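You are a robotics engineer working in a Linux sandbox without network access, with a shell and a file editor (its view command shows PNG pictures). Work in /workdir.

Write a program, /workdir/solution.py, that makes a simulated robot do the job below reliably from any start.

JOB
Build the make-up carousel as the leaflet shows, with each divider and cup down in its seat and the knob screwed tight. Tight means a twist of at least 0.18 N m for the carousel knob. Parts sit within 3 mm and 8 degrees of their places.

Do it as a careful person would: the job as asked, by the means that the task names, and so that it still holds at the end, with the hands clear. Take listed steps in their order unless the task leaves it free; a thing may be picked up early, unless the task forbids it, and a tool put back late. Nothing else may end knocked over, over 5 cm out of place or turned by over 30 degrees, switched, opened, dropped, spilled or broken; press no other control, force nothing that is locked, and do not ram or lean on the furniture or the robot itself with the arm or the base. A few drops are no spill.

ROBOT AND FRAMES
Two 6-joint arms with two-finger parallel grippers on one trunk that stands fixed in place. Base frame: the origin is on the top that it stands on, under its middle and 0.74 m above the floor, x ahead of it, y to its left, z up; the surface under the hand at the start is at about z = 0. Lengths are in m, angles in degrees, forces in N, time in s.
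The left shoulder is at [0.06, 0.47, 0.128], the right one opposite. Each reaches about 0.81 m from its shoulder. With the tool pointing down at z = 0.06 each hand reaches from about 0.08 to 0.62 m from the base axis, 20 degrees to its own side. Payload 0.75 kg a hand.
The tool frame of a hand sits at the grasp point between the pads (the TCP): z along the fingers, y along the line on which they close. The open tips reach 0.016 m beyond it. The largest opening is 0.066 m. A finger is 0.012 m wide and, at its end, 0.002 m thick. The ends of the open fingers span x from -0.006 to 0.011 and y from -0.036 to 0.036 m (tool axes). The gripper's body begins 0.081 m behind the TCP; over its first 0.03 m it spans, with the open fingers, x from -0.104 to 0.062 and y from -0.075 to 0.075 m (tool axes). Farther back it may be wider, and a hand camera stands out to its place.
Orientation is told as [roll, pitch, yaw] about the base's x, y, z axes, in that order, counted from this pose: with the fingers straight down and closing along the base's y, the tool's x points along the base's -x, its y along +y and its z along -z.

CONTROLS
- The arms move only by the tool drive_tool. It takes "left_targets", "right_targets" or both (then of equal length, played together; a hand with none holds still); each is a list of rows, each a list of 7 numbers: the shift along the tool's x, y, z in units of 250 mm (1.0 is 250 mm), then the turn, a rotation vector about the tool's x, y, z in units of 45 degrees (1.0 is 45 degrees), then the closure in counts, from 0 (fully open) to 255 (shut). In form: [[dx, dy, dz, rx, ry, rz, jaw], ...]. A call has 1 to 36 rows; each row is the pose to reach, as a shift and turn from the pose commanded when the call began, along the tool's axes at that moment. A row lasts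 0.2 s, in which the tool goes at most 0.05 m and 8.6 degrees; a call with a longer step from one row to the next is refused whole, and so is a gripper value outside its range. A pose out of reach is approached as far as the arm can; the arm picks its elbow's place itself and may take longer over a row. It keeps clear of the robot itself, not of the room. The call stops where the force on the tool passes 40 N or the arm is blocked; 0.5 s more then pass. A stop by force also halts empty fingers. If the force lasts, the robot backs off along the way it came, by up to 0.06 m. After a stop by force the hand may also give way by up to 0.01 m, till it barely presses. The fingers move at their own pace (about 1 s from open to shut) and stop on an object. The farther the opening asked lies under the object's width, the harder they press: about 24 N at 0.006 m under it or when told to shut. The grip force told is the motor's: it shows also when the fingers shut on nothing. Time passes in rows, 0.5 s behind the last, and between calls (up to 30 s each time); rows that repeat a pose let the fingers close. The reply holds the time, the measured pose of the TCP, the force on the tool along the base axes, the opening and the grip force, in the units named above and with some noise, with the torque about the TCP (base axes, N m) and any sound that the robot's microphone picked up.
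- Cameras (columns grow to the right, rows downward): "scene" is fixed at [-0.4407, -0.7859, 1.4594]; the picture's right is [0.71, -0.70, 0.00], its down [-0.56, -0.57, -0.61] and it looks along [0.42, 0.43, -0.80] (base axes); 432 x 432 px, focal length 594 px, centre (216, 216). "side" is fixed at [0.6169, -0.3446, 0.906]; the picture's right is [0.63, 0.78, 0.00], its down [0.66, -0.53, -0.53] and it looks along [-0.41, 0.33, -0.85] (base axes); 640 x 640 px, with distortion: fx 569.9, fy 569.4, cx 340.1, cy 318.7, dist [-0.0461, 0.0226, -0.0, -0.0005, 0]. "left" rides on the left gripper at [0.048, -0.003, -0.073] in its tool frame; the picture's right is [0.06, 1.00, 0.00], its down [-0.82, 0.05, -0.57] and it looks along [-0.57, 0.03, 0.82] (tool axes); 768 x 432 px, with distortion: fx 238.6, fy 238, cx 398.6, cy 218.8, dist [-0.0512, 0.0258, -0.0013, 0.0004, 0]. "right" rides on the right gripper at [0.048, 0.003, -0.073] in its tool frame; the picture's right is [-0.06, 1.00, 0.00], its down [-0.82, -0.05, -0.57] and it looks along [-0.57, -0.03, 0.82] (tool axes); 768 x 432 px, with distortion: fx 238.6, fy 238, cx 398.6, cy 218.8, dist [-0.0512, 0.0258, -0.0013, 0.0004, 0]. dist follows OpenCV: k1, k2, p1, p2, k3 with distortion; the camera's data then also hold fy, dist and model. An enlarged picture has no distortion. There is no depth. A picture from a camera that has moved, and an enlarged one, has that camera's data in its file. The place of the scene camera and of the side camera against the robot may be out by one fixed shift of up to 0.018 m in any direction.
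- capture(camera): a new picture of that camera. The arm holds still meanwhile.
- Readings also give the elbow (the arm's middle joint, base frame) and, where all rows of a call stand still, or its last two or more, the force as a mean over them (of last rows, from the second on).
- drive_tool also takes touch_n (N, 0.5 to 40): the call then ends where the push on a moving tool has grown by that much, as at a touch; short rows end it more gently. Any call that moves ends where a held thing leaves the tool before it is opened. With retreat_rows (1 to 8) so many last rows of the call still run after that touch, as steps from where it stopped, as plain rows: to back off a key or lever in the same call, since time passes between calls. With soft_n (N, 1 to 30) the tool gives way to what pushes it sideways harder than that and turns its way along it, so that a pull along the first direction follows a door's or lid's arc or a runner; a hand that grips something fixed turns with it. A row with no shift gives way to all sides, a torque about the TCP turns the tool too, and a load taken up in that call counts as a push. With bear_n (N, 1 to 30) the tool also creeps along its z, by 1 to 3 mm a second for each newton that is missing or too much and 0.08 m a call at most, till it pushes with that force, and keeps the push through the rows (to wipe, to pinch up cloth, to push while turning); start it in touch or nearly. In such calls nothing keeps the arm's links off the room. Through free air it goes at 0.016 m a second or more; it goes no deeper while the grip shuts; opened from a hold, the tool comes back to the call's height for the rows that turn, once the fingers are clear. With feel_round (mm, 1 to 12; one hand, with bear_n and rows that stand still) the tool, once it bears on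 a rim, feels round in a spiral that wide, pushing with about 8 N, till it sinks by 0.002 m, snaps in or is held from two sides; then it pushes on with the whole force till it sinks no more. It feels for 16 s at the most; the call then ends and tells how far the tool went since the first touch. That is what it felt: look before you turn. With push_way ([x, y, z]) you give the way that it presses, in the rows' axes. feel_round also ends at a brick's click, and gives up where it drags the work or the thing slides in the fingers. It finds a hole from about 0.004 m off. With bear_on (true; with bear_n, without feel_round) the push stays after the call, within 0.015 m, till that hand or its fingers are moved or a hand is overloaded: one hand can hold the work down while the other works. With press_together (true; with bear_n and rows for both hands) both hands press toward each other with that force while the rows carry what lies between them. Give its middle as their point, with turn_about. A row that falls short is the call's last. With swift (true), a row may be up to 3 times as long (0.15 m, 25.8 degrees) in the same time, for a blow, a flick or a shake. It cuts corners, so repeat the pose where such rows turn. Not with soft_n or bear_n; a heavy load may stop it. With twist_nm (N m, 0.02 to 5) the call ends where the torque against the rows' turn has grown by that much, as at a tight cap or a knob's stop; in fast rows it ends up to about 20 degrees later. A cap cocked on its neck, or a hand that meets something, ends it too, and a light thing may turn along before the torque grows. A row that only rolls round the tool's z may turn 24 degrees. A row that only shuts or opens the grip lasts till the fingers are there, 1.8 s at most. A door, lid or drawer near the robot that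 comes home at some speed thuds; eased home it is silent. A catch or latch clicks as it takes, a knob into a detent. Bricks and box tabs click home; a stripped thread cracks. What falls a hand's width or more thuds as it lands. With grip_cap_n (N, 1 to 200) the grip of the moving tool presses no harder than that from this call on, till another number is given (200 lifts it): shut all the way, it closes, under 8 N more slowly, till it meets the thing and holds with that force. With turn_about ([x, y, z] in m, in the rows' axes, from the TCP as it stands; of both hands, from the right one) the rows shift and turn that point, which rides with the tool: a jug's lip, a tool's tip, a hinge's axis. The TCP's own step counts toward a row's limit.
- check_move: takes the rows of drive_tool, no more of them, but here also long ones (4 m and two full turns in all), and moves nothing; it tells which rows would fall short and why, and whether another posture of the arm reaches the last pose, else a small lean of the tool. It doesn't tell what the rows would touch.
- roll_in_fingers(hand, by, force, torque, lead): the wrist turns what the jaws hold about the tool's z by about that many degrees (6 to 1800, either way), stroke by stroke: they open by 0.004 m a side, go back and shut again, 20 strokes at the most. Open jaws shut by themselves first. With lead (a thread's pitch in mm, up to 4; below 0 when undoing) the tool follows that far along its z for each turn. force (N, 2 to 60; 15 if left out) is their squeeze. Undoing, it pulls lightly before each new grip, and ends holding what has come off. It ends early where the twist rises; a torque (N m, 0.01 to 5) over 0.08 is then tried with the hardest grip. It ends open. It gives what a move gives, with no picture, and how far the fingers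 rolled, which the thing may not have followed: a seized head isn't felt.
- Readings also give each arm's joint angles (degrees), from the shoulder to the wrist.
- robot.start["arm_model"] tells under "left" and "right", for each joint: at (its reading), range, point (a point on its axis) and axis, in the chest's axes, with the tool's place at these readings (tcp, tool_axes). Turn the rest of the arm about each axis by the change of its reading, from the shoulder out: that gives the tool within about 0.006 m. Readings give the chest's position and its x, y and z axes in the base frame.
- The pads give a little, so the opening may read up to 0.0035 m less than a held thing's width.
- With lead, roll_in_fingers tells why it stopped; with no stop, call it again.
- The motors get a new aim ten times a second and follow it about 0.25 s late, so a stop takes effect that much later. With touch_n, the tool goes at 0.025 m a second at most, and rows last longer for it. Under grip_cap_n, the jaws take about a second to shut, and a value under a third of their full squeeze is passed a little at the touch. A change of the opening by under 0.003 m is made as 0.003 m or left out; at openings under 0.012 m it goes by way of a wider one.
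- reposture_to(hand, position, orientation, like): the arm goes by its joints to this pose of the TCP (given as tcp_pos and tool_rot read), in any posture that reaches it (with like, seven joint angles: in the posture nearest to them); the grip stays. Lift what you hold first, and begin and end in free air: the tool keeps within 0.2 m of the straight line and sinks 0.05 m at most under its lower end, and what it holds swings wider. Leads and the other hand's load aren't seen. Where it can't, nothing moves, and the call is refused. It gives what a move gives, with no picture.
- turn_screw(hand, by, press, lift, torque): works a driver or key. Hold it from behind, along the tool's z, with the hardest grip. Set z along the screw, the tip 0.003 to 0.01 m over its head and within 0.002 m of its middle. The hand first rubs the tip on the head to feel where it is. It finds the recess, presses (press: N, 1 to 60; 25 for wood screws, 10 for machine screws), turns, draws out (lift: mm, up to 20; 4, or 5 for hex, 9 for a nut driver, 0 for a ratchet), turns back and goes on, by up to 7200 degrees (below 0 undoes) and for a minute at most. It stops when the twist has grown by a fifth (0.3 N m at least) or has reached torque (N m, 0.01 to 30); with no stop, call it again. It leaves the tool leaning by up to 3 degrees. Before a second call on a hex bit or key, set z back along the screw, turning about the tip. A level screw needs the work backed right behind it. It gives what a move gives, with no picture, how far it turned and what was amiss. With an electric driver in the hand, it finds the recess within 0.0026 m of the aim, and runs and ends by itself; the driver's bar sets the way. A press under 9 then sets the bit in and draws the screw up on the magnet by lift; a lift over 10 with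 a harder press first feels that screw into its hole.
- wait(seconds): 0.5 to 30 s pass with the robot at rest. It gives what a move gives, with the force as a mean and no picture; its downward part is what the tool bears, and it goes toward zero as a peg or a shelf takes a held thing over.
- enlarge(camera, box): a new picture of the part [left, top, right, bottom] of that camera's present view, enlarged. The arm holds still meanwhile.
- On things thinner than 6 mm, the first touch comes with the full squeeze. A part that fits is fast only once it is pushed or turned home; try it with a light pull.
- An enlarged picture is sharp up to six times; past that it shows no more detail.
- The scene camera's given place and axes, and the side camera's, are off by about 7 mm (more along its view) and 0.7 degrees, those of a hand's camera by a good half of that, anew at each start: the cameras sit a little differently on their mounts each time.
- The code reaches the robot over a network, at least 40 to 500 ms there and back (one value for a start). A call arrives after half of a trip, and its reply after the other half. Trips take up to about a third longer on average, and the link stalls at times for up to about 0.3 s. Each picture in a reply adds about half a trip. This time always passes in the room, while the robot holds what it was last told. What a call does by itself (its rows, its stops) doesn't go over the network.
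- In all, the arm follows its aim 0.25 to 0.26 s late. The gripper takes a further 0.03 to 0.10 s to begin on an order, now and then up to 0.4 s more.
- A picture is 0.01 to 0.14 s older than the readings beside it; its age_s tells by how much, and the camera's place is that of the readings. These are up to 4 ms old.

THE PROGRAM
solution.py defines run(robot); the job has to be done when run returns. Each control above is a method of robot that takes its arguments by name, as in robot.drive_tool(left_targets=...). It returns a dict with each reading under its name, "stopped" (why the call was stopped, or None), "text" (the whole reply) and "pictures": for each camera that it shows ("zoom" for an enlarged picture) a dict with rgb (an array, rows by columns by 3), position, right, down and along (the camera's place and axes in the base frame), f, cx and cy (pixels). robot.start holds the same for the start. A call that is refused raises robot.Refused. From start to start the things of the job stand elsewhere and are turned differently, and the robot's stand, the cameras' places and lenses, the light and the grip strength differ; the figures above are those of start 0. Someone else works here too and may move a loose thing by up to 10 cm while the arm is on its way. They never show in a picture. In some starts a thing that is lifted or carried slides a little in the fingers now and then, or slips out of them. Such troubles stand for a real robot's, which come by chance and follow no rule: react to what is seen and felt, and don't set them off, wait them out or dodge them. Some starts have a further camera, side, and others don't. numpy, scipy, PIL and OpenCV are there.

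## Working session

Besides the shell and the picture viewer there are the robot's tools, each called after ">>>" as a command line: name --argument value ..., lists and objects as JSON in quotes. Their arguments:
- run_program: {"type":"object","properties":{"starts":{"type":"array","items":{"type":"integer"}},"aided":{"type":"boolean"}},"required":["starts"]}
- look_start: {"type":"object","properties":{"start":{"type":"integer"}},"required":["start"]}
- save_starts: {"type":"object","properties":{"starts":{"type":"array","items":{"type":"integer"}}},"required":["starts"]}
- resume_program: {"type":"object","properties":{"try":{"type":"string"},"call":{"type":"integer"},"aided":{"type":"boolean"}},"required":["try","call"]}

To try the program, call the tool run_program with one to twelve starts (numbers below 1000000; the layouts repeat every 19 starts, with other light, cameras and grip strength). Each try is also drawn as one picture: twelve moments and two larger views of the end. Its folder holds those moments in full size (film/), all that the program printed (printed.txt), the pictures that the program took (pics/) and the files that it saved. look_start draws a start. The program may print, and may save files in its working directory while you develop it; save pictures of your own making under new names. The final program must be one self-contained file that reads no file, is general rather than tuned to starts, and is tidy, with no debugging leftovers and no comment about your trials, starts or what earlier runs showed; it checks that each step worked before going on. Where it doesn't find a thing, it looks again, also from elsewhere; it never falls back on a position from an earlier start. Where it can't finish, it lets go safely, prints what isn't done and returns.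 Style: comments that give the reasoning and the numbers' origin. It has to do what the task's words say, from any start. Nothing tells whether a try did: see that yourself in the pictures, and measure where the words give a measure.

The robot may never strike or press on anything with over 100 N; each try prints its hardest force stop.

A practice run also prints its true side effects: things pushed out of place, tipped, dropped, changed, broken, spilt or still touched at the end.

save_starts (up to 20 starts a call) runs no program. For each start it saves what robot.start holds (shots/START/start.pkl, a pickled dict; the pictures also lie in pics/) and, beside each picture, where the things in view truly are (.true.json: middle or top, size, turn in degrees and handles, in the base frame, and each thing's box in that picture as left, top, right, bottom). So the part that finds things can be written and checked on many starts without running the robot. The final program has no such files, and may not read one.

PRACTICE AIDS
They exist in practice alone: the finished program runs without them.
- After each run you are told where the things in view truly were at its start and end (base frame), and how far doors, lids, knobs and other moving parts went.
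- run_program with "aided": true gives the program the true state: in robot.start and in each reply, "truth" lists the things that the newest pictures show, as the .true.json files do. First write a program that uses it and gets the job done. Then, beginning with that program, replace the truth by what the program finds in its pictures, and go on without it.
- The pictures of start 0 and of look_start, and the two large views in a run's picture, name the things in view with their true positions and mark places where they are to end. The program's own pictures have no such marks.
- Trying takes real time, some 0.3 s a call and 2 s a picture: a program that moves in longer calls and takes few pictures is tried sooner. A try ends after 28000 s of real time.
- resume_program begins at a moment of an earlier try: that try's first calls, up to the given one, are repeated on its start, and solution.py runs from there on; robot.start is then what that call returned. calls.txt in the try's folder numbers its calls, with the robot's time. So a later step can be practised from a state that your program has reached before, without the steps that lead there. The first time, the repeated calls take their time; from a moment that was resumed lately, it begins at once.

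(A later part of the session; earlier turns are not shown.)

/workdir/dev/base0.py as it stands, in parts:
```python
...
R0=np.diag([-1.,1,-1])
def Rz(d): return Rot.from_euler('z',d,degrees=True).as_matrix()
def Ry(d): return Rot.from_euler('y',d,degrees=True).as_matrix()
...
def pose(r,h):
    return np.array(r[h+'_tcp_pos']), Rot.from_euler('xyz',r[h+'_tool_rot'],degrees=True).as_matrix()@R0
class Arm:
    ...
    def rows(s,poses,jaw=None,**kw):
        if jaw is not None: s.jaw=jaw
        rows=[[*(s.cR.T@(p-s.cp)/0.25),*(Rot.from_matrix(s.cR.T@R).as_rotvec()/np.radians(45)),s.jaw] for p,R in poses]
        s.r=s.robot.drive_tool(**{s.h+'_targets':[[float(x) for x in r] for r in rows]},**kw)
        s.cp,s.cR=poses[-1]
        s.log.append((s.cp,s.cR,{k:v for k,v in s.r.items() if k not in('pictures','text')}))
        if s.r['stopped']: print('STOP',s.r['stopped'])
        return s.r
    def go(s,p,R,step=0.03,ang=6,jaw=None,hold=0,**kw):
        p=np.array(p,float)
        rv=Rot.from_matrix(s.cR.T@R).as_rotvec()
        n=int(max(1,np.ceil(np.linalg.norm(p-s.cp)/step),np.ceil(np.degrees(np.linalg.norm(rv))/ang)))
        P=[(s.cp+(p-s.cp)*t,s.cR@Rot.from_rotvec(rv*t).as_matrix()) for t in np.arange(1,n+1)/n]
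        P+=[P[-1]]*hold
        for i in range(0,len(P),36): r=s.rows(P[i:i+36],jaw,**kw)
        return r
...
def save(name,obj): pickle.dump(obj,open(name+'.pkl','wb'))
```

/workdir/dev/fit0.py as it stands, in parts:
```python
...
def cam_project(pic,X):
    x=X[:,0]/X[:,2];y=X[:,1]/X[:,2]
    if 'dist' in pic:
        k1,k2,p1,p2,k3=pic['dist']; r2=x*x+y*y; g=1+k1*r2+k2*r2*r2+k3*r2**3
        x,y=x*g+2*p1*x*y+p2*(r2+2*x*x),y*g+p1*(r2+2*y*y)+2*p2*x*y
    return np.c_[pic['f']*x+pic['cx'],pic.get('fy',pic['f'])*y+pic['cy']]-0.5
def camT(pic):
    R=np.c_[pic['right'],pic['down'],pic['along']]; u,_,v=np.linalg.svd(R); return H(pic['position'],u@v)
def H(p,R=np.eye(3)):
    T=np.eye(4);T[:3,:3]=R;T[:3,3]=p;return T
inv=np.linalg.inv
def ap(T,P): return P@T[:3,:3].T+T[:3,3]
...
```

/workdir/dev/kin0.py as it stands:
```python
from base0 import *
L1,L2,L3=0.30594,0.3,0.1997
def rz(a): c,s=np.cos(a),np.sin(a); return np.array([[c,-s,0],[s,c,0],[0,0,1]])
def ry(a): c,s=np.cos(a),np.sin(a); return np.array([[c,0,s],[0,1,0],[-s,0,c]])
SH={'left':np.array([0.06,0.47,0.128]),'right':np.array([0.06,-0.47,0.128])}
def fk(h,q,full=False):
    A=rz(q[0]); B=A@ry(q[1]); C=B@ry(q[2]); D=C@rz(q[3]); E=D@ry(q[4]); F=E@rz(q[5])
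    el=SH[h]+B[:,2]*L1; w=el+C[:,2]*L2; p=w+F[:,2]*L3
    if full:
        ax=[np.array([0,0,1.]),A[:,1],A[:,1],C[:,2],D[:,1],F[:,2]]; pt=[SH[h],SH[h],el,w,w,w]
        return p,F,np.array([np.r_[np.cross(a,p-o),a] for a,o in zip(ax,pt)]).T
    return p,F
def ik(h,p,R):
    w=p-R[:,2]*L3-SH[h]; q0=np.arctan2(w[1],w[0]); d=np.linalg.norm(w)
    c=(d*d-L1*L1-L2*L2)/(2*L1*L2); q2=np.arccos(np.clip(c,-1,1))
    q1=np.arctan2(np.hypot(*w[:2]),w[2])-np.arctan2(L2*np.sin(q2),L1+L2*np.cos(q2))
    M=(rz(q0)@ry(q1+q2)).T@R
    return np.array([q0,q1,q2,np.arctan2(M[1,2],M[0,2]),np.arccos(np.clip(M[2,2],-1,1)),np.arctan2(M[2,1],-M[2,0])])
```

```bash
cd /workdir/dev; cat > t3.py <<'E'
from fit0 import *
np.set_printoptions(precision=2,suppress=True,linewidth=200)
D=pickle.load(open('../runs/005_start0/hyst.pkl','rb'))
for j,q,r,z in D[:64]:
    p,R=pose(r,'left'); qm=ik('left',p,R); J=fk('left',qm,True)[2]
    tau=J.T@np.r_[r['left_force'],r['left_moment']]
    print(j,'%.2f'%np.degrees(q[j]),np.degrees(qm-q),tau,r['left_joint angles'],(p-fk('left',q)[0])*1000)
E
python3 t3.py
```

```text
0 -29.66 [-0.28 -0.35 -0.15 -0.35  0.2   0.18] [-0.34 -0.69 -0.89 -0.09 -0.17  0.02] [29.9, -11.4, 0.0, 111.0, 0.4, 55.1, -0.4] [-1.83 -2.24  3.  ]
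0 -29.41 [-0.18 -0.4   0.04 -0.4  -0.14  0.07] [-0.17 -0.74 -0.68 -0.03 -0.16  0.02] [29.6, -11.4, 0.0, 111.1, 0.4, 54.9, -0.2] [-1.35 -1.89  2.6 ]
0 -29.16 [-0.1  -0.39  0.02 -0.52 -0.03  0.34] [-0.38 -0.11  0.   -0.08 -0.07  0.04] [29.3, -11.4, 0.0, 111.2, 0.5, 54.9, -0.4] [-1.46 -1.64  2.5 ]
0 -28.91 [-0.32 -0.33 -0.01 -0.55  0.04  0.2 ] [ 0.03 -0.43  0.3   0.05  0.18  0.04] [29.2, -11.4, 0.0, 111.2, 0.6, 54.9, -0.3] [-2.27 -2.99  2.2 ]
0 -29.16 [ 0.08 -0.25  0.02 -0.49  0.03 -0.15] [ 0.61 -0.27  0.08  0.22  0.08 -0.  ] [29.1, -11.3, 0.0, 111.2, 0.5, 54.9, 0.1] [-0.86 -0.54  1.5 ]
0 -29.41 [-0.03 -0.2  -0.02 -0.26 -0.28 -0.24] [ 0.38 -0.95 -1.39  0.09 -0.34 -0.05] [29.5, -11.3, 0.0, 111.2, 0.3, 54.6, 0.1] [ 0.15 -1.19  1.9 ]
0 -29.66 [ 0.18 -0.22  0.07 -0.28 -0.35  0.  ] [-0.01  0.04  0.09  0.02 -0.13 -0.01] [29.5, -11.3, 0.0, 111.3, 0.4, 54.5, -0.2] [0.67 0.06 1.5 ]
0 -29.91 [ 0.04 -0.22  0.09 -0.32 -0.18 -0.32] [-0.06 -0.2  -0.25 -0.02 -0.21  0.04] [29.9, -11.2, 0.0, 111.3, 0.4, 54.7, 0.1] [-0.4 -0.5  1.1]
0 -30.16 [ 0.25 -0.17  0.04 -0.45  0.22 -0.01] [0.16 0.33 1.03 0.12 0.35 0.01] [30.0, -11.2, 0.0, 111.3, 0.5, 55.1, -0.1] [-0.77  0.84  0.5 ]
0 -30.41 [-0.06 -0.21  0.07 -0.06  0.24 -0.3 ] [ 0.44 -0.29 -0.42  0.1  -0.04 -0.06] [30.5, -11.2, 0.0, 111.2, 0.1, 55.1, 0.1] [-1.43  0.17  0.6 ]
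0 -30.66 [ 0.19 -0.19  0.04 -0.35  0.24 -0.03] [ 0.23 -0.58 -0.3   0.15  0.21  0.02] [30.5, -11.2, 0.0, 111.2, 0.4, 55.1, -0.1] [-0.88  0.8   0.6 ]
0 -30.91 [ 0.29 -0.21  0.11 -0.38  0.2   0.03] [ 0.08 -0.01  0.28  0.01  0.17 -0.01] [30.6, -11.2, 0.0, 111.2, 0.4, 55.1, -0.1] [-0.73  1.43  0.4 ]
0 -30.66 [ 0.07 -0.2   0.08 -0.55  0.23  0.42] [-0.27 -0.28  0.2  -0.06  0.24  0.02] [30.6, -11.2, 0.0, 111.2, 0.5, 55.1, -0.5] [-1.68 -0.3   0.5 ]
0 -30.41 [-0.1  -0.2   0.07 -0.49  0.23  0.28] [ 0.03  0.05 -0.14  0.09 -0.14  0.05] [30.5, -11.2, 0.0, 111.2, 0.6, 55.1, -0.5] [-2.13 -1.13  0.5 ]
0 -30.16 [ 0.01 -0.17  0.05 -0.64  0.23  0.42] [-0.09  0.31  0.62  0.02  0.1   0.03] [30.1, -11.2, 0.0, 111.2, 0.7, 55.1, -0.6] [-1.87 -0.96  0.5 ]
0 -29.91 [-0.23 -0.17  0.07 -0.3   0.21  0.05] [ 0.19  0.25  0.14  0.05 -0.05 -0.  ] [30.1, -11.2, 0.0, 111.2, 0.4, 55.1, -0.3] [-2.2 -1.5  0.4]
1 0.58 [-0.11 -0.58  0.26 -0.36 -0.15  0.2 ] [-0.22 -0.6  -0.47 -0.07 -0.08  0.04] [30.0, -11.2, 0.0, 111.4, 0.4, 54.8, -0.4] [-2.   -0.87  2.39]
1 0.96 [ 0.12 -0.64  0.24 -0.48 -0.15  0.48] [-0.09 -0.39  0.03 -0.01  0.25  0.02] [29.8, -10.9, 0.0, 111.4, 0.6, 54.8, -0.7] [-1.39  0.15  2.89]
1 1.33 [ 0.15 -0.76  0.27 -0.64 -0.13  0.41] [-0.49 -0.56 -0.24 -0.17  0.2   0.02] [29.7, -10.6, 0.0, 111.4, 0.7, 54.8, -0.6] [-1.76  0.07  3.49]
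1 1.71 [ 0.2  -0.59  0.27 -0.66 -0.08  0.47] [ 0.04  0.17  0.93 -0.06  0.37 -0.07] [29.7, -10.1, 0.0, 111.4, 0.7, 54.9, -0.6] [-1.62  0.27  2.29]
1 1.33 [ 0.21 -0.08  0.17 -0.52  0.09  0.58] [-0.12 -0.08 -0.03 -0.11  0.02 -0.03] [29.7, -10.0, 0.0, 111.4, 0.5, 54.9, -0.6] [-0.96  0.47 -0.71]
1 0.96 [ 0.25  0.23  0.23 -0.85 -0.    0.72] [-0.18  0.45  0.08 -0.04 -0.11  0.02] [29.7, -10.0, 0.0, 111.4, 0.8, 54.9, -0.8] [-0.99 -0.35 -3.01]
1 0.58 [ 0.17  0.36  0.3  -0.62 -0.34  0.15] [-0.33  0.15 -1.66 -0.17 -0.96 -0.  ] [29.7, -10.2, 0.0, 111.4, 0.7, 54.7, -0.3] [-0.1  -0.67 -3.91]
1 0.21 [ 0.15  0.61  0.18 -0.54 -0.09  0.17] [ 0.38  0.64 -0.78  0.11 -0.96 -0.  ] [29.7, -10.4, 0.0, 111.4, 0.6, 54.8, -0.4] [ 0.  -0.6 -5.1]
1 -0.17 [ 0.1   0.66  0.13 -0.51 -0.01  0.12] [ 0.21  0.87 -0.48  0.03 -0.62 -0.02] [29.8, -10.8, 0.0, 111.3, 0.6, 54.8, -0.3] [-0.08 -0.84 -5.19]
1 -0.54 [ 0.17  0.47  0.17 -0.54 -0.08  0.19] [-0.5   0.89 -0.64 -0.17 -0.88  0.03] [29.8, -11.3, 0.0, 111.3, 0.6, 54.8, -0.3] [-0.05 -0.49 -4.08]
1 -0.92 [ 0.16  0.35  0.22 -0.54 -0.14  0.18] [ 0.15  0.07 -1.67  0.03 -1.06 -0.01] [29.8, -11.8, 0.0, 111.4, 0.6, 54.8, -0.3] [-0.21 -0.44 -3.56]
1 -1.29 [ 0.14  0.52  0.18 -0.52  0.2   0.15] [-0.15  0.83 -0.13 -0.03 -0.6  -0.  ] [29.8, -12.0, 0.0, 111.4, 0.6, 55.0, -0.3] [-0.85 -0.2  -4.94]
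1 -0.92 [ 0.17  0.08  0.22 -0.59  0.13  0.31] [-0.05 -0.08 -1.42 -0.   -0.73  0.01] [29.8, -12.0, 0.0, 111.4, 0.6, 55.1, -0.4] [-1.31  0.06 -2.16]
1 -0.54 [ 0.19 -0.3   0.2  -0.73  0.15  0.41] [-0.05  0.14  0.06  0.05 -0.07  0.05] [29.7, -12.1, 0.0, 111.4, 0.8, 55.0, -0.6] [-1.85  0.11  0.42]
1 -0.17 [ 0.34 -0.67  0.2  -0.93  0.04  0.66] [-0.22 -0.07 -0.01 -0.01  0.22  0.03] [29.6, -12.1, 0.0, 111.4, 0.9, 54.9, -0.7] [-1.78  0.56  3.01]
1 0.21 [ 0.27 -0.53  0.25 -0.65  0.18  0.44] [-0.39  0.16  1.33 -0.17  0.63 -0.  ] [29.6, -11.6, 0.0, 111.4, 0.8, 55.1, -0.7] [-2.   1.1  1.6]
2 100.33 [ 0.34 -0.51 -0.13 -0.86  0.17  0.7 ] [-0.24 -0.83 -1.35 -0.07 -0.35  0.04] [29.6, -11.6, 0.0, 111.4, 0.9, 55.1, -0.9] [-0.67  0.13  3.98]
2 100.71 [ 0.35 -0.55 -0.24 -0.86  0.04  0.72] [ 0.06 -1.39 -1.56  0.15 -0.26  0.09] [29.6, -11.5, 0.0, 111.6, 0.9, 54.9, -0.9] [ 0.08 -0.24  5.15]
2 101.08 [ 0.35 -0.39 -0.35 -0.86  0.01  0.72] [ 0.26 -0.92 -1.2   0.09 -0.41 -0.02] [29.6, -11.4, 0.0, 112.0, 0.9, 54.9, -0.9] [ 0.74 -0.63  4.81]
2 101.46 [ 0.36 -0.39 -0.36 -0.86 -0.05  0.73] [ 0.02 -0.88 -0.95 -0.07 -0.29 -0.04] [29.6, -11.4, 0.0, 112.3, 0.9, 54.9, -0.9] [ 1.02 -0.72  4.96]
2 101.08 [ 0.34 -0.27  0.02 -0.73  0.03  0.64] [-0.04 -0.52 -0.48 -0.12  0.07 -0.06] [29.6, -11.3, 0.0, 112.3, 0.8, 54.9, -0.9] [-0.36  0.37  1.61]
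2 100.71 [ 0.36 -0.25  0.39 -0.67 -0.19  0.72] [ 0.53  0.17  0.95  0.21  0.36 -0.01] [29.6, -11.3, 0.0, 112.4, 0.7, 54.7, -0.8] [-0.92  1.06 -0.65]
2 100.33 [ 0.35 -0.3   0.84 -1.03 -0.2   0.92] [-0.35  0.89  2.03 -0.1   0.99 -0.  ] [29.6, -11.3, 0.0, 112.3, 1.1, 54.8, -1.1] [-3.07  1.03 -3.22]
2 99.96 [ 0.32 -0.31  0.82 -0.69 -0.11  0.32] [-0.49  0.69  1.41 -0.23  0.48 -0.02] [29.6, -11.3, 0.0, 112.0, 0.8, 54.8, -0.6] [-2.9  1.8 -3.2]
2 99.58 [ 0.34 -0.28  0.88 -0.63 -0.12  0.41] [ 0.28  0.62  1.52  0.05  0.6  -0.04] [29.6, -11.3, 0.0, 111.7, 0.7, 54.8, -0.6] [-2.82  2.16 -3.79]
2 99.21 [ 0.34 -0.24  0.59 -0.56  0.01  0.45] [ 0.11  0.55  1.94  0.02  0.82 -0.02] [29.6, -11.3, 0.0, 111.0, 0.6, 54.9, -0.6] [-2.03  1.91 -2.29]
2 98.83 [ 0.08 -0.27  0.76 -0.3   0.04  0.06] [ 0.43  0.99  2.35  0.13  1.15 -0.03] [29.9, -11.3, 0.0, 110.8, 0.3, 55.0, -0.1] [-3.22  1.45 -3.3 ]
2 98.46 [ 0.07 -0.26  0.85 -0.61 -0.09  0.15] [-0.27  0.2   1.35 -0.12  0.82 -0.  ] [29.8, -11.3, 0.0, 110.5, 0.7, 54.9, -0.4] [-3.6   0.59 -3.82]
2 98.83 [ 0.09 -0.22  0.28 -0.56 -0.14  0.23] [ 0.08 -0.33 -0.7  -0.04 -0.14 -0.05] [29.8, -11.3, 0.0, 110.3, 0.6, 54.8, -0.4] [-1.32 -0.35 -0.2 ]
2 99.21 [ 0.1  -0.24 -0.04 -0.56 -0.17  0.23] [-0.47 -0.4  -0.56 -0.16 -0.33  0.  ] [29.8, -11.3, 0.0, 110.4, 0.6, 54.8, -0.4] [-0.13 -0.99  2.11]
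2 99.58 [ 0.11 -0.22 -0.07 -0.56 -0.23  0.24] [-0.07 -1.01 -1.27  0.05 -0.34  0.06] [29.8, -11.3, 0.0, 110.7, 0.6, 54.7, -0.4] [ 0.18 -1.14  2.31]
2 99.96 [ 0.1  -0.21 -0.16 -0.56 -0.12  0.23] [ 0.05 -0.53 -0.29 -0.05 -0.15 -0.06] [29.8, -11.2, 0.0, 111.0, 0.7, 54.7, -0.4] [ 0.2 -1.2  2.7]
3 0.70 [ 0.07 -0.23  0.05 -0.35 -0.23 -0.07] [-0.02 -0.77 -1.52 -0.08 -0.54 -0.04] [29.8, -11.2, 0.0, 111.2, -0.3, 54.7, -0.2] [-0.07 -0.55  1.49]
3 1.45 [ 0.09 -0.21  0.05 -0.78 -0.14  0.02] [-0.15 -0.59 -0.85 -0.09 -0.42  0.  ] [29.8, -11.2, 0.0, 111.2, -0.6, 54.7, -0.2] [-0.84 -1.4   1.25]
3 2.20 [ 0.05 -0.19  0.09 -0.44 -0.11 -0.37] [-0.17 -0.07 -0.62 -0.11 -0.41 -0.03] [29.8, -11.2, 0.0, 111.3, -1.7, 54.8, 0.1] [-0.71 -0.64  0.78]
3 2.95 [ 0.08 -0.26  0.2  -0.71 -0.17  0.01] [ 0.18 -0.44 -0.84  0.03 -0.39 -0.02] [29.8, -11.2, 0.0, 111.3, -2.3, 54.8, -0.2] [-1.29 -0.99  0.59]
3 2.20 [ 0.11 -0.19  0.16 -0.61 -0.1   0.24] [-0.11 -0.29 -0.47  0.05 -0.17  0.05] [29.8, -11.2, 0.0, 111.3, -1.7, 54.8, -0.4] [-1.01 -0.54  0.28]
3 1.45 [ 0.1  -0.23  0.24 -0.67 -0.22  0.43] [-0.45 -0.48 -0.83 -0.13 -0.3   0.03] [29.8, -11.2, 0.0, 111.3, -0.8, 54.8, -0.5] [-1.14 -0.8   0.25]
3 0.70 [ 0.1  -0.16  0.14 -0.24 -0.07 -0.11] [ 0.26 -0.43 -0.52  0.19 -0.12  0.05] [29.8, -11.2, 0.0, 111.4, -0.5, 54.7, 0.0] [-0.47  0.25  0.29]
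3 -0.05 [ 0.04 -0.16  0.13  0.01 -0.07 -0.25] [-0.01 -0.06  0.21  0.02  0.08  0.  ] [29.8, -11.2, 0.0, 111.4, 0.1, 54.7, 0.0] [-0.3  0.5  0.3]
3 -0.80 [ 0.04 -0.15  0.14 -0.2  -0.1  -0.14] [-0.15 -0.08 -0.13 -0.   -0.    0.01] [29.8, -11.2, 0.0, 111.4, 1.0, 54.7, -0.1] [-0.54 -0.05  0.18]
3 -1.55 [ 0.08 -0.15  0.23 -0.49 -0.19  0.14] [-0.14  0.05  0.12  0.02 -0.04  0.04] [29.8, -11.2, 0.0, 111.4, 2.0, 54.7, -0.3] [-0.88 -0.49 -0.16]
3 -2.30 [ 0.13 -0.18  0.19 -0.47 -0.13  0.33] [-0.15 -0.08 -0.09 -0.03 -0.12  0.01] [29.8, -11.2, 0.0, 111.4, 2.7, 54.7, -0.4] [-0.72 -0.13  0.17]
3 -3.05 [ 0.08 -0.15  0.23 -0.33 -0.2   0.46] [-0.36 -0.31  0.1  -0.06  0.06  0.05] [29.8, -11.2, 0.0, 111.4, 3.4, 54.7, -0.6] [-0.57 -0.07 -0.13]
3 -2.30 [ 0.09 -0.13  0.2  -1.01 -0.3   0.53] [-0.21 -0.66 -1.46 -0.16 -0.49 -0.01] [29.8, -11.2, 0.0, 111.4, 3.3, 54.6, -0.7] [-1.12 -1.93  0.07]
3 -1.55 [ 0.07 -0.14  0.24 -0.91 -0.21  0.46] [-0.04  0.    0.37 -0.03  0.07 -0.01] [29.8, -11.2, 0.0, 111.5, 2.6, 54.6, -0.8] [-1.48 -1.59 -0.26]
3 -0.80 [ 0.23 -0.18  0.28 -0.89 -0.19  0.61] [-0.01  0.04  1.   -0.01  0.45  0.01] [29.7, -11.2, 0.0, 111.4, 1.8, 54.7, -0.9] [-1.14 -0.55 -0.32]
3 -0.05 [ 0.29 -0.1   0.2  -1.08 -0.29  0.79] [ 0.2  -0.04  0.34  0.01  0.42 -0.03] [29.7, -11.2, 0.0, 111.4, 1.1, 54.6, -0.8] [-0.6 -1.  -0.2]
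```

```bash
cd /workdir; cat > solution.py <<'E'
import sys; sys.path.insert(0,'/workdir/dev')
from kin0 import *
np.set_printoptions(precision=2,suppress=True,linewidth=200)
def run(robot):
    h='left'; a=Arm(robot,h)
    R=Rz(-60)@Ry(-25)@R0
    a.go([0.3,0.05,0.2],R); a.go([0.3,0.05,0.15],R)
    D=[]
    def rec(tag,q,r):
        p,Rm=pose(r,h); qm=ik(h,p,Rm); J=fk(h,qm,True)[2]
        tau=J.T@np.r_[r[h+'_force'],r[h+'_moment']]
        D.append((tag,q,qm,tau,r['time'])); print(tag,r['time'],np.degrees(qm-q),np.degrees(qm-q0),tau,(p-fk(h,q)[0])*1000)
    q0=ik(h,a.cp,a.cR)
    for i in range(8): rec('still',q0,a.rows([fk(h,q0)]))
    for i in range(3): rec('wait',q0,robot.wait(seconds=3))
    q=q0.copy()
    for i in range(30):
        q[0]+=np.radians(0.04); rec('w',q.copy(),a.rows([fk(h,q)]))
    for i in range(20):
        q[0]-=np.radians(0.04); rec('w-',q.copy(),a.rows([fk(h,q)]))
    rng=np.random.default_rng(0)
    amp=np.radians([0.5,0.9,0.9,0.8,0.8,0.8])
    for i in range(10):
        q=q0+np.radians(rng.normal(size=6))
        P=[fk(h,q+amp*(-1)**k*(1-k/8)) for k in range(9) for _ in range(2)]
        rec('dith',q.copy(),a.rows(P))
    save('D',D)
E
```

```text
(no output)
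```

>>> run_program --starts '[0]'

```text
start 0: the program ran to its end; ended at 134 s after 73 calls; force stops 0; side effects: none; picture: runs/006_start0/film.png
truly, at the start (base frame, m): carousel foot middle [0.33, 0.024, 0.026], turned -95.0 degrees; glide ring middle [0.259, 0.141, 0.011], turned -18.0 degrees; turntable tray middle [0.391, 0.27, 0.079], turned -87.0 degrees; carousel divider middle [0.231, 0.373, 0.035], turned 3.0 degrees; carousel divider middle [0.233, 0.324, 0.035], turned 3.0 degrees; carousel divider middle [0.235, 0.274, 0.035], turned 3.0 degrees; carousel divider middle [0.238, 0.224, 0.035], turned 3.0 degrees; carousel sleeve middle [0.275, -0.087, 0.023], turned -70.0 degrees; cup tray middle [0.408, -0.257, 0.016], turned -90.0 degrees; brush cup middle [0.181, -0.156, 0.027], turned 139.0 degrees; brush cup middle [0.258, -0.153, 0.029], turned -70.0 degrees; brush cup middle [0.221, -0.249, 0.029], turned 169.0 degrees; brush cup middle [0.225, -0.377, 0.023], turned 96.0 degrees; carousel sleeve middle [0.422, -0.15, 0.023], turned 131.0 degrees; ring dish middle [0.471, -0.064, 0.013], turned -179.0 degrees; carousel knob middle [0.482, 0.049, 0.016], turned 162.0 degrees
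truly, at the end (base frame, m): carousel foot middle [0.33, 0.024, 0.026], turned -95.0 degrees; glide ring middle [0.259, 0.141, 0.011], turned -18.0 degrees; turntable tray middle [0.391, 0.27, 0.079], turned -87.0 degrees; carousel divider middle [0.231, 0.373, 0.035], turned 3.0 degrees; carousel divider middle [0.233, 0.324, 0.035], turned 3.0 degrees; carousel divider middle [0.235, 0.274, 0.035], turned 3.0 degrees; carousel divider middle [0.238, 0.224, 0.035], turned 3.0 degrees; carousel sleeve middle [0.275, -0.087, 0.023], turned -70.0 degrees; cup tray middle [0.408, -0.257, 0.016], turned -90.0 degrees; brush cup middle [0.181, -0.156, 0.027], turned 139.0 degrees; brush cup middle [0.258, -0.153, 0.029], turned -70.0 degrees; brush cup middle [0.221, -0.249, 0.029], turned 169.0 degrees; brush cup middle [0.225, -0.377, 0.023], turned 96.0 degrees; carousel sleeve middle [0.422, -0.15, 0.023], turned 131.0 degrees; ring dish middle [0.471, -0.064, 0.013], turned -179.0 degrees; carousel knob middle [0.482, 0.049, 0.016], turned 162.0 degrees
5 -0.02  0.5   0.08 -0.92] [-0.01 -0.22 -0.18 -0.1   0.   -0.05] [0.03 0.22 0.5 ]
w- 80.0 [-0.14 -0.05 -0.01  0.54  0.07 -0.81] [ 0.5  -0.05 -0.01  0.54  0.07 -0.81] [-0.04 -0.23  0.18 -0.06  0.12 -0.04] [0.12 0.29 0.4 ]
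w- 81.2 [-0.11 -0.06  0.01  0.55  0.06 -0.82] [ 0.49 -0.06  0.01  0.55  0.06 -0.82] [-0.08  0.08  0.78 -0.1   0.35 -0.07] [0.32 0.46 0.4 ]
w- 82.4 [-0.22 -0.05  0.02  0.65  0.03 -0.84] [ 0.34 -0.05  0.02  0.65  0.03 -0.84] [ 0.32  0.52  1.59 -0.01  0.74 -0.06] [-0.19  0.13  0.2 ]
w- 83.6 [-0.2  -0.03 -0.02  0.67  0.06 -0.87] [ 0.32 -0.03 -0.02  0.67  0.06 -0.87] [-0.17  0.13  1.05 -0.08  0.53 -0.01] [-0.   0.1  0.3]
w- 84.8 [-0.17 -0.01 -0.04  0.67  0.06 -0.88] [ 0.31 -0.01 -0.04  0.67  0.06 -0.88] [ 0.48 -0.06  1.19  0.07  0.71 -0.05] [0.29 0.17 0.3 ]
w- 86.0 [-0.11 -0.02 -0.07  0.17  0.09 -0.18] [ 0.33 -0.02 -0.07  0.17  0.09 -0.18] [-0.48 -0.18  0.5  -0.03  0.4   0.08] [-0.42 -0.26  0.5 ]
w- 87.2 [-0.07 -0.02 -0.05  0.17  0.07 -0.18] [ 0.33 -0.02 -0.05  0.17  0.07 -0.18] [-0.33 -0.14  0.05 -0.03  0.09  0.06] [-0.13 -0.09  0.4 ]
dith 91.9 [-0.16  0.18  0.22  0.33  0.04 -0.5 ] [-0.03  0.05  0.86  0.44 -0.5  -0.14] [-0.19  0.6   0.39  0.01  0.17  0.05] [-0.9   0.7  -2.94]
dith 96.6 [-0.08  0.05  0.69  0.13 -0.19 -0.26] [ 1.23  1.   -0.01 -1.14 -0.81 -0.22] [-0.15  1.12  0.6  -0.07  0.18 -0.01] [-1.62  2.09 -4.69]
dith 101.2 [-0.13  0.28  0.3   0.42 -0.18 -0.6 ] [-2.45  0.06 -0.94 -0.31 -0.73 -0.91] [ 0.75  1.35  2.05  0.18  0.74 -0.03] [-0.28  0.58 -4.1 ]
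dith 105.8 [-0.23  0.15 -0.11  0.32  0.09 -0.31] [ 0.18  1.2  -0.23  1.69 -0.57  0.05] [-0.08 -0.14 -0.35  0.03 -0.03  0.03] [-0.82 -0.78 -0.73]
dith 110.4 [-0.25  0.22  0.63  0.54 -0.35 -0.82] [ 0.65  0.31 -0.11 -0.38 -0.81 -0.6 ] [-0.1   0.5   0.23 -0.    0.12  0.02] [-1.49  1.08 -5.47]
dith 115.1 [-0.26  0.21 -0.03  0.59 -0.02 -0.79] [-1.27 -0.   -0.19  1.13  0.2  -0.44] [-0.01 -0.3  -1.25 -0.01 -0.56 -0.02] [-0.4  -0.55 -1.5 ]
dith 119.7 [ 0.12  0.14  0.35  0.25  0.05 -0.08] [-0.53  0.01  1.13  1.74 -1.21  1.43] [ 0.2  -0.   -1.16 -0.04 -0.57 -0.08] [ 0.59  2.32 -3.52]
dith 124.3 [-0.01  0.11  0.35  0.09 -0.17 -0.22] [ 1.33  0.89  0.62 -0.22  1.29  1.74] [0.26 1.28 1.75 0.08 0.6  0.01] [-0.47  1.03 -2.9 ]
dith 129.0 [ 0.07  0.35  0.44  0.2  -0.16 -0.12] [ 1.87  1.67  0.8  -1.01 -0.17  0.53] [ 0.11  0.48 -0.74  0.03 -0.53 -0.01] [ 0.11  1.9  -5.54]
dith 133.7 [-0.2  -0.06  0.56  0.35 -0.33 -0.4 ] [-1.49  0.34  0.99  1.04 -1.51 -1.06] [0.02 1.09 0.8  0.05 0.12 0.03] [-1.47  1.   -2.63]
```

```bash
cd /workdir; cat runs/006*/printed.txt
```

```text
still 5.6 [-0.04 -0.31 -0.54  0.16  0.25 -0.14] [-0.04 -0.31 -0.54  0.16  0.25 -0.14] [-0.2  -1.21 -1.04 -0.07 -0.13 -0.01] [ 0.8 -1.3  5.8]
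still 6.8 [-0.03 -0.32 -0.45  0.09  0.17  0.01] [-0.03 -0.32 -0.45  0.09  0.17  0.01] [ 0.36 -1.27 -1.09  0.12 -0.15  0.  ] [ 0.7 -1.2  5.4]
still 8.0 [-0.08 -0.28 -0.43  0.25  0.22 -0.14] [-0.08 -0.28 -0.43  0.25  0.22 -0.14] [-0.19 -0.9  -0.56 -0.06  0.08  0.  ] [ 0.6 -1.   4.9]
still 9.3 [-0.08 -0.29 -0.36  0.26  0.15 -0.15] [-0.08 -0.29 -0.36  0.26  0.15 -0.15] [ 0.3  -0.91 -0.72  0.06 -0.04 -0.03] [ 0.5 -0.9  4.6]
still 10.5 [-0.05 -0.28 -0.33  0.17  0.12 -0.15] [-0.05 -0.28 -0.33  0.17  0.12 -0.15] [ 0.79 -0.62 -0.69  0.24 -0.16  0.02] [ 0.5 -0.9  4.4]
still 11.7 [-0.04 -0.29 -0.31  0.1   0.1  -0.02] [-0.04 -0.29 -0.31  0.1   0.1  -0.02] [ 0.25 -0.82 -0.37  0.08  0.11 -0.  ] [ 0.4 -0.9  4.3]
still 12.9 [-0.06 -0.24 -0.37  0.11  0.21 -0.03] [-0.06 -0.24 -0.37  0.11  0.21 -0.03] [ 0.26 -0.9  -0.82  0.09 -0.17 -0.  ] [ 0.3 -0.9  4.1]
still 14.2 [-0.07 -0.24 -0.33  0.12  0.17 -0.05] [-0.07 -0.24 -0.33  0.12  0.17 -0.05] [ 0.54 -0.65 -0.46  0.12 -0.04 -0.03] [ 0.2 -0.9  3.9]
wait 18.1 [-0.1  -0.23 -0.2   0.27  0.03 -0.18] [-0.1  -0.23 -0.2   0.27  0.03 -0.18] [-0.44 -0.54 -0.1  -0.16  0.16 -0.  ] [ 0.2 -0.7  3.2]
wait 22.3 [-0.13 -0.18 -0.2   0.28  0.08 -0.21] [-0.13 -0.18 -0.2   0.28  0.08 -0.21] [-0.12 -0.72 -0.46 -0.04 -0.02 -0.01] [ 0.  -0.7  2.7]
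wait 26.3 [-0.13 -0.19 -0.13  0.29  0.02 -0.22] [-0.13 -0.19 -0.13  0.29  0.02 -0.22] [ 0.11 -0.48  0.02  0.07  0.23  0.03] [-0.1 -0.6  2.4]
w 27.5 [-0.19 -0.19 -0.11  0.29 -0.   -0.23] [-0.15 -0.19 -0.11  0.29 -0.   -0.23] [-0.02 -0.68 -1.03  0.02 -0.33  0.03] [-0.49 -0.77  2.3 ]
w 28.8 [-0.23 -0.18 -0.08  0.29 -0.04 -0.23] [-0.15 -0.18 -0.08  0.29 -0.04 -0.23] [ 0.12 -0.49 -0.17  0.07  0.13  0.02] [-0.79 -0.94  2.1 ]
w 30.0 [-0.26 -0.14 -0.14  0.29  0.09 -0.22] [-0.14 -0.14 -0.14  0.29  0.09 -0.22] [-0.2  -0.93 -0.67 -0.01 -0.04  0.05] [-1.08 -1.    2.  ]
w 31.2 [-0.26 -0.14 -0.12  0.21  0.06 -0.04] [-0.1  -0.14 -0.12  0.21  0.06 -0.04] [-0.19 -0.47 -0.66  0.05 -0.16  0.07] [-1.27 -1.07  1.9 ]
w 32.4 [-0.28 -0.15 -0.11  0.2   0.06 -0.02] [-0.08 -0.15 -0.11  0.2   0.06 -0.02] [ 0.13 -0.65 -1.15  0.11 -0.4   0.04] [-1.46 -1.14  1.9 ]
w 33.6 [-0.3  -0.15 -0.07  0.17  0.02 -0.17] [-0.06 -0.15 -0.07  0.17  0.02 -0.17] [-0.35 -0.66 -1.22 -0.03 -0.42  0.06] [-1.76 -1.21  1.7 ]
w 34.8 [-0.21 -0.12 -0.09  0.15  0.01 -0.13] [ 0.07 -0.12 -0.09  0.15  0.01 -0.13] [-0.43 -0.23 -0.96 -0.07 -0.5   0.04] [-1.05 -0.98  1.6 ]
w 36.1 [-0.27 -0.12 -0.08  0.22 -0.   -0.28] [ 0.05 -0.12 -0.08  0.22 -0.   -0.28] [-0.11 -0.49 -0.63  0.06 -0.2   0.05] [-1.34 -1.15  1.5 ]
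w 37.3 [-0.26 -0.13 -0.04  0.06 -0.03 -0.12] [ 0.1  -0.13 -0.04  0.06 -0.03 -0.12] [-0.54 -0.24 -0.59 -0.11 -0.24  0.03] [-1.63 -1.22  1.4 ]
w 38.5 [-0.18 -0.14  0.01  0.04 -0.07 -0.1 ] [ 0.22 -0.14  0.01  0.04 -0.07 -0.1 ] [-0.7  -0.71 -1.09 -0.14 -0.37  0.04] [-1.13 -0.79  1.2 ]
w 39.7 [-0.21 -0.1  -0.04  0.04  0.03 -0.09] [ 0.23 -0.1  -0.04  0.04  0.03 -0.09] [-0.23 -0.7  -1.26  0.02 -0.52  0.06] [-1.42 -0.86  1.  ]
w 41.0 [-0.24 -0.11 -0.    0.03  0.01 -0.08] [ 0.24 -0.11 -0.    0.03  0.01 -0.08] [-0.23 -0.33 -0.8  -0.04 -0.35  0.02] [-1.71 -0.93  0.9 ]
w 42.2 [-0.24 -0.17  0.06  0.44  0.01 -0.58] [ 0.28 -0.17  0.06  0.44  0.01 -0.58] [ 0.83  0.77  1.53  0.2   0.61 -0.03] [-0.9 -0.1  1. ]
w 43.4 [-0.31 -0.16  0.03  0.6   0.03 -0.71] [ 0.25 -0.16  0.03  0.6   0.03 -0.71] [ 0.22 -0.21  0.14  0.03  0.04 -0.01] [-1.09 -0.27  1.1 ]
w 44.7 [-0.35 -0.16  0.03  0.6   0.03 -0.71] [ 0.25 -0.16  0.03  0.6   0.03 -0.71] [ 0.37  0.31  0.53  0.07  0.15 -0.01] [-1.38 -0.44  1.1 ]
w 45.9 [-0.39 -0.16  0.05  0.6   0.02 -0.71] [ 0.25 -0.16  0.05  0.6   0.02 -0.71] [ 0.41  0.07  0.11  0.08 -0.06 -0.02] [-1.68 -0.61  1.  ]
w 47.1 [-0.42 -0.15  0.04  0.59  0.02 -0.69] [ 0.26 -0.15  0.04  0.59  0.02 -0.69] [ 0.16  0.33  1.16  0.01  0.54 -0.01] [-1.87 -0.78  1.  ]
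w 48.4 [-0.46 -0.15  0.02  0.59  0.04 -0.69] [ 0.26 -0.15  0.02  0.59  0.04 -0.69] [-0.48  0.31  1.28 -0.11  0.58  0.02] [-2.16 -0.95  1.1 ]
w 49.5 [-0.49 -0.14  0.01  0.58  0.04 -0.68] [ 0.27 -0.14  0.01  0.58  0.04 -0.68] [ 0.19  0.44  0.25  0.08 -0.05  0.02] [-2.35 -1.12  1.1 ]
w 50.7 [-0.38 -0.13  0.01  0.44  0.02 -0.36] [ 0.42 -0.13  0.01  0.44  0.02 -0.36] [-0.35 -0.1  -0.57 -0.03 -0.37  0.06] [-1.84 -0.89  1.  ]
w 51.9 [-0.43 -0.14  0.04  0.51  0.   -0.51] [ 0.41 -0.14  0.04  0.51  0.   -0.51] [ 0.02 -0.23 -0.21  0.1  -0.12  0.05] [-2.13 -0.96  0.9 ]
w 53.2 [-0.47 -0.13  0.06  0.51 -0.02 -0.51] [ 0.41 -0.13  0.06  0.51 -0.02 -0.51] [-0.49  0.19 -0.04 -0.11 -0.14  0.04] [-2.42 -1.14  0.8 ]
w 54.4 [-0.36 -0.12  0.01  0.42  0.12 -0.31] [ 0.56 -0.12  0.01  0.42  0.12 -0.31] [ 0.05 -0.07 -0.88  0.12 -0.56  0.05] [-1.91 -0.61  0.8 ]
w 55.6 [-0.42 -0.12  0.02  0.49  0.1  -0.47] [ 0.54 -0.12  0.02  0.49  0.1  -0.47] [0.11 0.47 0.36 0.09 0.01 0.04] [-2.2  -0.78  0.7 ]
w 56.9 [-0.31 -0.13  0.04  0.33  0.09 -0.32] [ 0.69 -0.13  0.04  0.33  0.09 -0.32] [ 0.06  0.24 -0.36  0.11 -0.38  0.08] [-1.79 -0.45  0.7 ]
w 58.1 [-0.35 -0.14  0.05  0.38  0.09 -0.44] [ 0.69 -0.14  0.05  0.38  0.09 -0.44] [0.08 0.41 1.17 0.06 0.57 0.04] [-1.98 -0.53  0.7 ]
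w 59.3 [-0.38 -0.13  0.04  0.38  0.09 -0.43] [ 0.7  -0.13  0.04  0.38  0.09 -0.43] [0.04 0.6  1.28 0.08 0.54 0.06] [-2.17 -0.7   0.7 ]
w 60.5 [-0.27 -0.11 -0.01  0.22  0.12 -0.28] [ 0.85 -0.11 -0.01  0.22  0.12 -0.28] [-0.17  0.08  0.57 -0.02  0.37  0.03] [-1.66 -0.57  0.8 ]
w 61.7 [-0.29 -0.09 -0.04  0.2   0.13 -0.25] [ 0.87 -0.09 -0.04  0.2   0.13 -0.25] [-0.15  0.23  0.91 -0.03  0.52  0.01] [-1.75 -0.74  0.8 ]
w 63.0 [-0.33 -0.09 -0.04  0.2   0.13 -0.25] [ 0.87 -0.09 -0.04  0.2   0.13 -0.25] [ 0.26  0.04 -0.2   0.12 -0.1   0.01] [-2.04 -0.92  0.8 ]
w- 64.2 [-0.28 -0.1  -0.    0.2   0.1  -0.24] [ 0.88 -0.1  -0.    0.2   0.1  -0.24] [-0.17 -0.33 -0.67 -0.02 -0.28  0.02] [-1.75 -0.64  0.7 ]
w- 65.4 [-0.22 -0.1   0.02  0.19  0.08 -0.21] [ 0.9  -0.1   0.02  0.19  0.08 -0.21] [-0.08 -0.19 -0.32 -0.01 -0.06 -0.  ] [-1.36 -0.37  0.6 ]
w- 66.6 [-0.19 -0.1   0.04  0.19  0.06 -0.23] [ 0.89 -0.1   0.04  0.19  0.06 -0.23] [-0.28 -0.64 -1.17 -0.08 -0.45  0.  ] [-1.17 -0.2   0.5 ]
w- 67.8 [-0.17 -0.11  0.09  0.26  0.02 -0.37] [ 0.87 -0.11  0.09  0.26  0.02 -0.37] [ 0.23  0.05 -0.13  0.08 -0.05 -0.02] [-0.88  0.07  0.3 ]
w- 69.0 [-0.15 -0.11  0.09  0.33  0.02 -0.53] [ 0.85 -0.11  0.09  0.33  0.02 -0.53] [-0.18  0.14  0.6  -0.08  0.27  0.01] [-0.59  0.25  0.3 ]
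w- 70.3 [-0.11 -0.09  0.07  0.33  0.03 -0.54] [ 0.85 -0.09  0.07  0.33  0.03 -0.54] [0.66 0.15 0.77 0.19 0.4  0.01] [-0.3   0.32  0.3 ]
w- 71.5 [-0.07 -0.1   0.05  0.33  0.05 -0.54] [ 0.85 -0.1   0.05  0.33  0.05 -0.54] [ 0.15  0.01  0.61 -0.04  0.37 -0.06] [-0.01  0.49  0.4 ]
w- 72.7 [-0.05 -0.09  0.05  0.34  0.05 -0.56] [ 0.83 -0.09  0.05  0.34  0.05 -0.56] [ 0.24 -0.1   0.22  0.03  0.13 -0.04] [0.18 0.56 0.4 ]
w- 73.9 [-0.13 -0.09  0.05  0.41  0.05 -0.71] [ 0.71 -0.09  0.05  0.41  0.05 -0.71] [ 0.43 -0.34  0.1   0.08  0.23 -0.03] [-0.23  0.34  0.4 ]
w- 75.1 [-0.09 -0.09  0.05  0.41  0.05 -0.71] [ 0.71 -0.09  0.05  0.41  0.05 -0.71] [ 0.34 -0.18  0.32  0.06  0.34 -0.03] [0.06 0.51 0.4 ]
w- 76.3 [-0.06 -0.08  0.03  0.41  0.05 -0.72] [ 0.7  -0.08  0.03  0.41  0.05 -0.72] [-0.22 -0.31 -0.28 -0.09 -0.03 -0.01] [0.35 0.58 0.4 ]
w- 77.5 [-0.18 -0.05 -0.02  0.5   0.08 -0.92] [ 0.54 -0.05 -0.02  0.5   0.08 -0.92] [ 0.59 -0.14  0.42  0.12  0.36 -0.03] [-0.26  0.05  0.5 ]
w- 78.8 [-0.14 -0.05 -0.02  0.5   0.08 -0.92] [ 0.54 -0.05 -0.02  0.5   0.08 -0.92] [-0.01 -0.22 -0.18 -0.1   0.   -0.05] [0.03 0.22 0.5 ]
w- 80.0 [-0.14 -0.05 -0.01  0.54  0.07 -0.81] [ 0.5  -0.05 -0.01  0.54  0.07 -0.81] [-0.04 -0.23  0.18 -0.06  0.12 -0.04] [0.12 0.29 0.4 ]
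w- 81.2 [-0.11 -0.06  0.01  0.55  0.06 -0.82] [ 0.49 -0.06  0.01  0.55  0.06 -0.82] [-0.08  0.08  0.78 -0.1   0.35 -0.07] [0.32 0.46 0.4 ]
w- 82.4 [-0.22 -0.05  0.02  0.65  0.03 -0.84] [ 0.34 -0.05  0.02  0.65  0.03 -0.84] [ 0.32  0.52  1.59 -0.01  0.74 -0.06] [-0.19  0.13  0.2 ]
w- 83.6 [-0.2  -0.03 -0.02  0.67  0.06 -0.87] [ 0.32 -0.03 -0.02  0.67  0.06 -0.87] [-0.17  0.13  1.05 -0.08  0.53 -0.01] [-0.   0.1  0.3]
w- 84.8 [-0.17 -0.01 -0.04  0.67  0.06 -0.88] [ 0.31 -0.01 -0.04  0.67  0.06 -0.88] [ 0.48 -0.06  1.19  0.07  0.71 -0.05] [0.29 0.17 0.3 ]
w- 86.0 [-0.11 -0.02 -0.07  0.17  0.09 -0.18] [ 0.33 -0.02 -0.07  0.17  0.09 -0.18] [-0.48 -0.18  0.5  -0.03  0.4   0.08] [-0.42 -0.26  0.5 ]
w- 87.2 [-0.07 -0.02 -0.05  0.17  0.07 -0.18] [ 0.33 -0.02 -0.05  0.17  0.07 -0.18] [-0.33 -0.14  0.05 -0.03  0.09  0.06] [-0.13 -0.09  0.4 ]
dith 91.9 [-0.16  0.18  0.22  0.33  0.04 -0.5 ] [-0.03  0.05  0.86  0.44 -0.5  -0.14] [-0.19  0.6   0.39  0.01  0.17  0.05] [-0.9   0.7  -2.94]
dith 96.6 [-0.08  0.05  0.69  0.13 -0.19 -0.26] [ 1.23  1.   -0.01 -1.14 -0.81 -0.22] [-0.15  1.12  0.6  -0.07  0.18 -0.01] [-1.62  2.09 -4.69]
dith 101.2 [-0.13  0.28  0.3   0.42 -0.18 -0.6 ] [-2.45  0.06 -0.94 -0.31 -0.73 -0.91] [ 0.75  1.35  2.05  0.18  0.74 -0.03] [-0.28  0.58 -4.1 ]
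dith 105.8 [-0.23  0.15 -0.11  0.32  0.09 -0.31] [ 0.18  1.2  -0.23  1.69 -0.57  0.05] [-0.08 -0.14 -0.35  0.03 -0.03  0.03] [-0.82 -0.78 -0.73]
dith 110.4 [-0.25  0.22  0.63  0.54 -0.35 -0.82] [ 0.65  0.31 -0.11 -0.38 -0.81 -0.6 ] [-0.1   0.5   0.23 -0.    0.12  0.02] [-1.49  1.08 -5.47]
dith 115.1 [-0.26  0.21 -0.03  0.59 -0.02 -0.79] [-1.27 -0.   -0.19  1.13  0.2  -0.44] [-0.01 -0.3  -1.25 -0.01 -0.56 -0.02] [-0.4  -0.55 -1.5 ]
dith 119.7 [ 0.12  0.14  0.35  0.25  0.05 -0.08] [-0.53  0.01  1.13  1.74 -1.21  1.43] [ 0.2  -0.   -1.16 -0.04 -0.57 -0.08] [ 0.59  2.32 -3.52]
dith 124.3 [-0.01  0.11  0.35  0.09 -0.17 -0.22] [ 1.33  0.89  0.62 -0.22  1.29  1.74] [0.26 1.28 1.75 0.08 0.6  0.01] [-0.47  1.03 -2.9 ]
dith 129.0 [ 0.07  0.35  0.44  0.2  -0.16 -0.12] [ 1.87  1.67  0.8  -1.01 -0.17  0.53] [ 0.11  0.48 -0.74  0.03 -0.53 -0.01] [ 0.11  1.9  -5.54]
dith 133.7 [-0.2  -0.06  0.56  0.35 -0.33 -0.4 ] [-1.49  0.34  0.99  1.04 -1.51 -1.06] [0.02 1.09 0.8  0.05 0.12 0.03] [-1.47  1.   -2.63]
```

```bash
cd /workdir; cat > solution.py <<'E'
import sys; sys.path.insert(0,'/workdir/dev')
from fit0 import *
def run(robot):
    A={h:Arm(robot,h) for h in('left','right')}
    T={}
    for t in robot.start['truth']: T.setdefault(t['name'],[]).append(t)
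    pics=[]; rng=np.random.default_rng(int(T['carousel foot'][0]['centre'][0]*1000))
    def ok(h,p,R):
        q=ik(h,p,R); return np.degrees(q[2])>25 and np.degrees(q[2])<150 and 25<np.degrees(q[4])<120 and abs(np.degrees(q[3]))<100 and abs(np.degrees(q[5]))<140
    def look(h,t,dist,half,dz=0):
        a=A[h]; c=np.array(t['centre'])+[0,0,dz]
        az=np.degrees(np.arctan2(*(c-SH[h])[1::-1]))
        for k in range(300):
            R=Rz(az+rng.uniform(-70,70))@Ry(rng.uniform(-50,10))@R0
            cam=c-R@np.array([-rng.uniform(0.1,0.3),0,1.])*dist*(1+k/300)
            p=cam-R@np.array([0.048,0,-0.073])
            tt=np.array(T['turntable tray'][0]['centre'])
            box=np.array([[x,y,z] for x in(-.104,0,.062) for y in(-.075,0,.075) for z in(-.081,-.11)]+[[0,y,.016] for y in(-.04,0,.04)]); B=box@R.T+p
            if B[:,2].min()<0.085 or (B[:,0]-0.4*B[:,2]).max()<0 or (B[:,0]-0.4*B[:,2]).max()>0.46: continue
            if ((np.hypot(*(B[:,:2]-tt[:2]).T)<0.08)&(B[:,2]<0.18)).any(): continue
            if ok(h,p,R) and ok(h,np.r_[p[:2],0.21],R): break
        else: print('none',t['name']); return
        if a.cp[2]<0.21: a.go([a.cp[0],a.cp[1],0.21],a.cR)
        qa=ik(h,a.cp,a.cR); qb=ik(h,np.r_[p[:2],max(p[2],0.21)],R); n=int(np.degrees(abs(qa-qb)).max()/3)+2
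        P=[fk(h,qa+(qb-qa)*k/n) for k in range(1,n+1)]
        for i in range(0,n,36): a.rows(P[i:i+36])
        a.go(p,R,hold=2)
        pm,Rm=pose(a.r,h); pf=dict(robot.start['pictures'][h]); Tc=H(pm,Rm)@inv(H(*pose(robot.start,h)))@camT(pf)
        X=ap(inv(Tc),c[None]); u,v=cam_project(pf,X)[0]
        w=half/X[0,2]*238*1.2+22
        box=[max(0,u-w*16/9),max(0,v-w),min(768,u+w*16/9),min(432,v+w)]
        z=robot.enlarge(camera=h,box=[int(b) for b in box])
        pics.append((h,t,z['pictures']['zoom'],a.log[-1][2]))
    for k in range(7): look('left',T['turntable tray'][0],0.22,0.09,-0.03)
    for k in range(3): look('left',T['turntable tray'][0],0.11,0.02,0.06)
    for k in range(4): look('left',T['glide ring'][0],0.15,0.022)
    for k in range(4): look('left',T['carousel divider'][k],0.16,0.04)
    for k in range(4): look('left',T['carousel foot'][0],0.17,0.07)
    A['left'].go(np.r_[A['left'].cp[:2],0.21],A['left'].cR); A['left'].go([0.3,0.35,0.25],R0)
    for k in range(3): look('right',T['carousel foot'][0],0.17,0.07)
    for k in range(6): look('right',T['cup tray'][0],0.17,0.075)
    for k in range(4): look('right',T['carousel sleeve'][k%2],0.14,0.02)
    for k in range(4): look('right',T['ring dish'][0],0.15,0.03)
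    for k in range(4): look('right',T['carousel knob'][0],0.15,0.02)
    for k in range(4): look('right',T['brush cup'][k],0.15,0.028)
    save('pics',(robot.start['truth'],pics))
E
```

```text
(no output)
```

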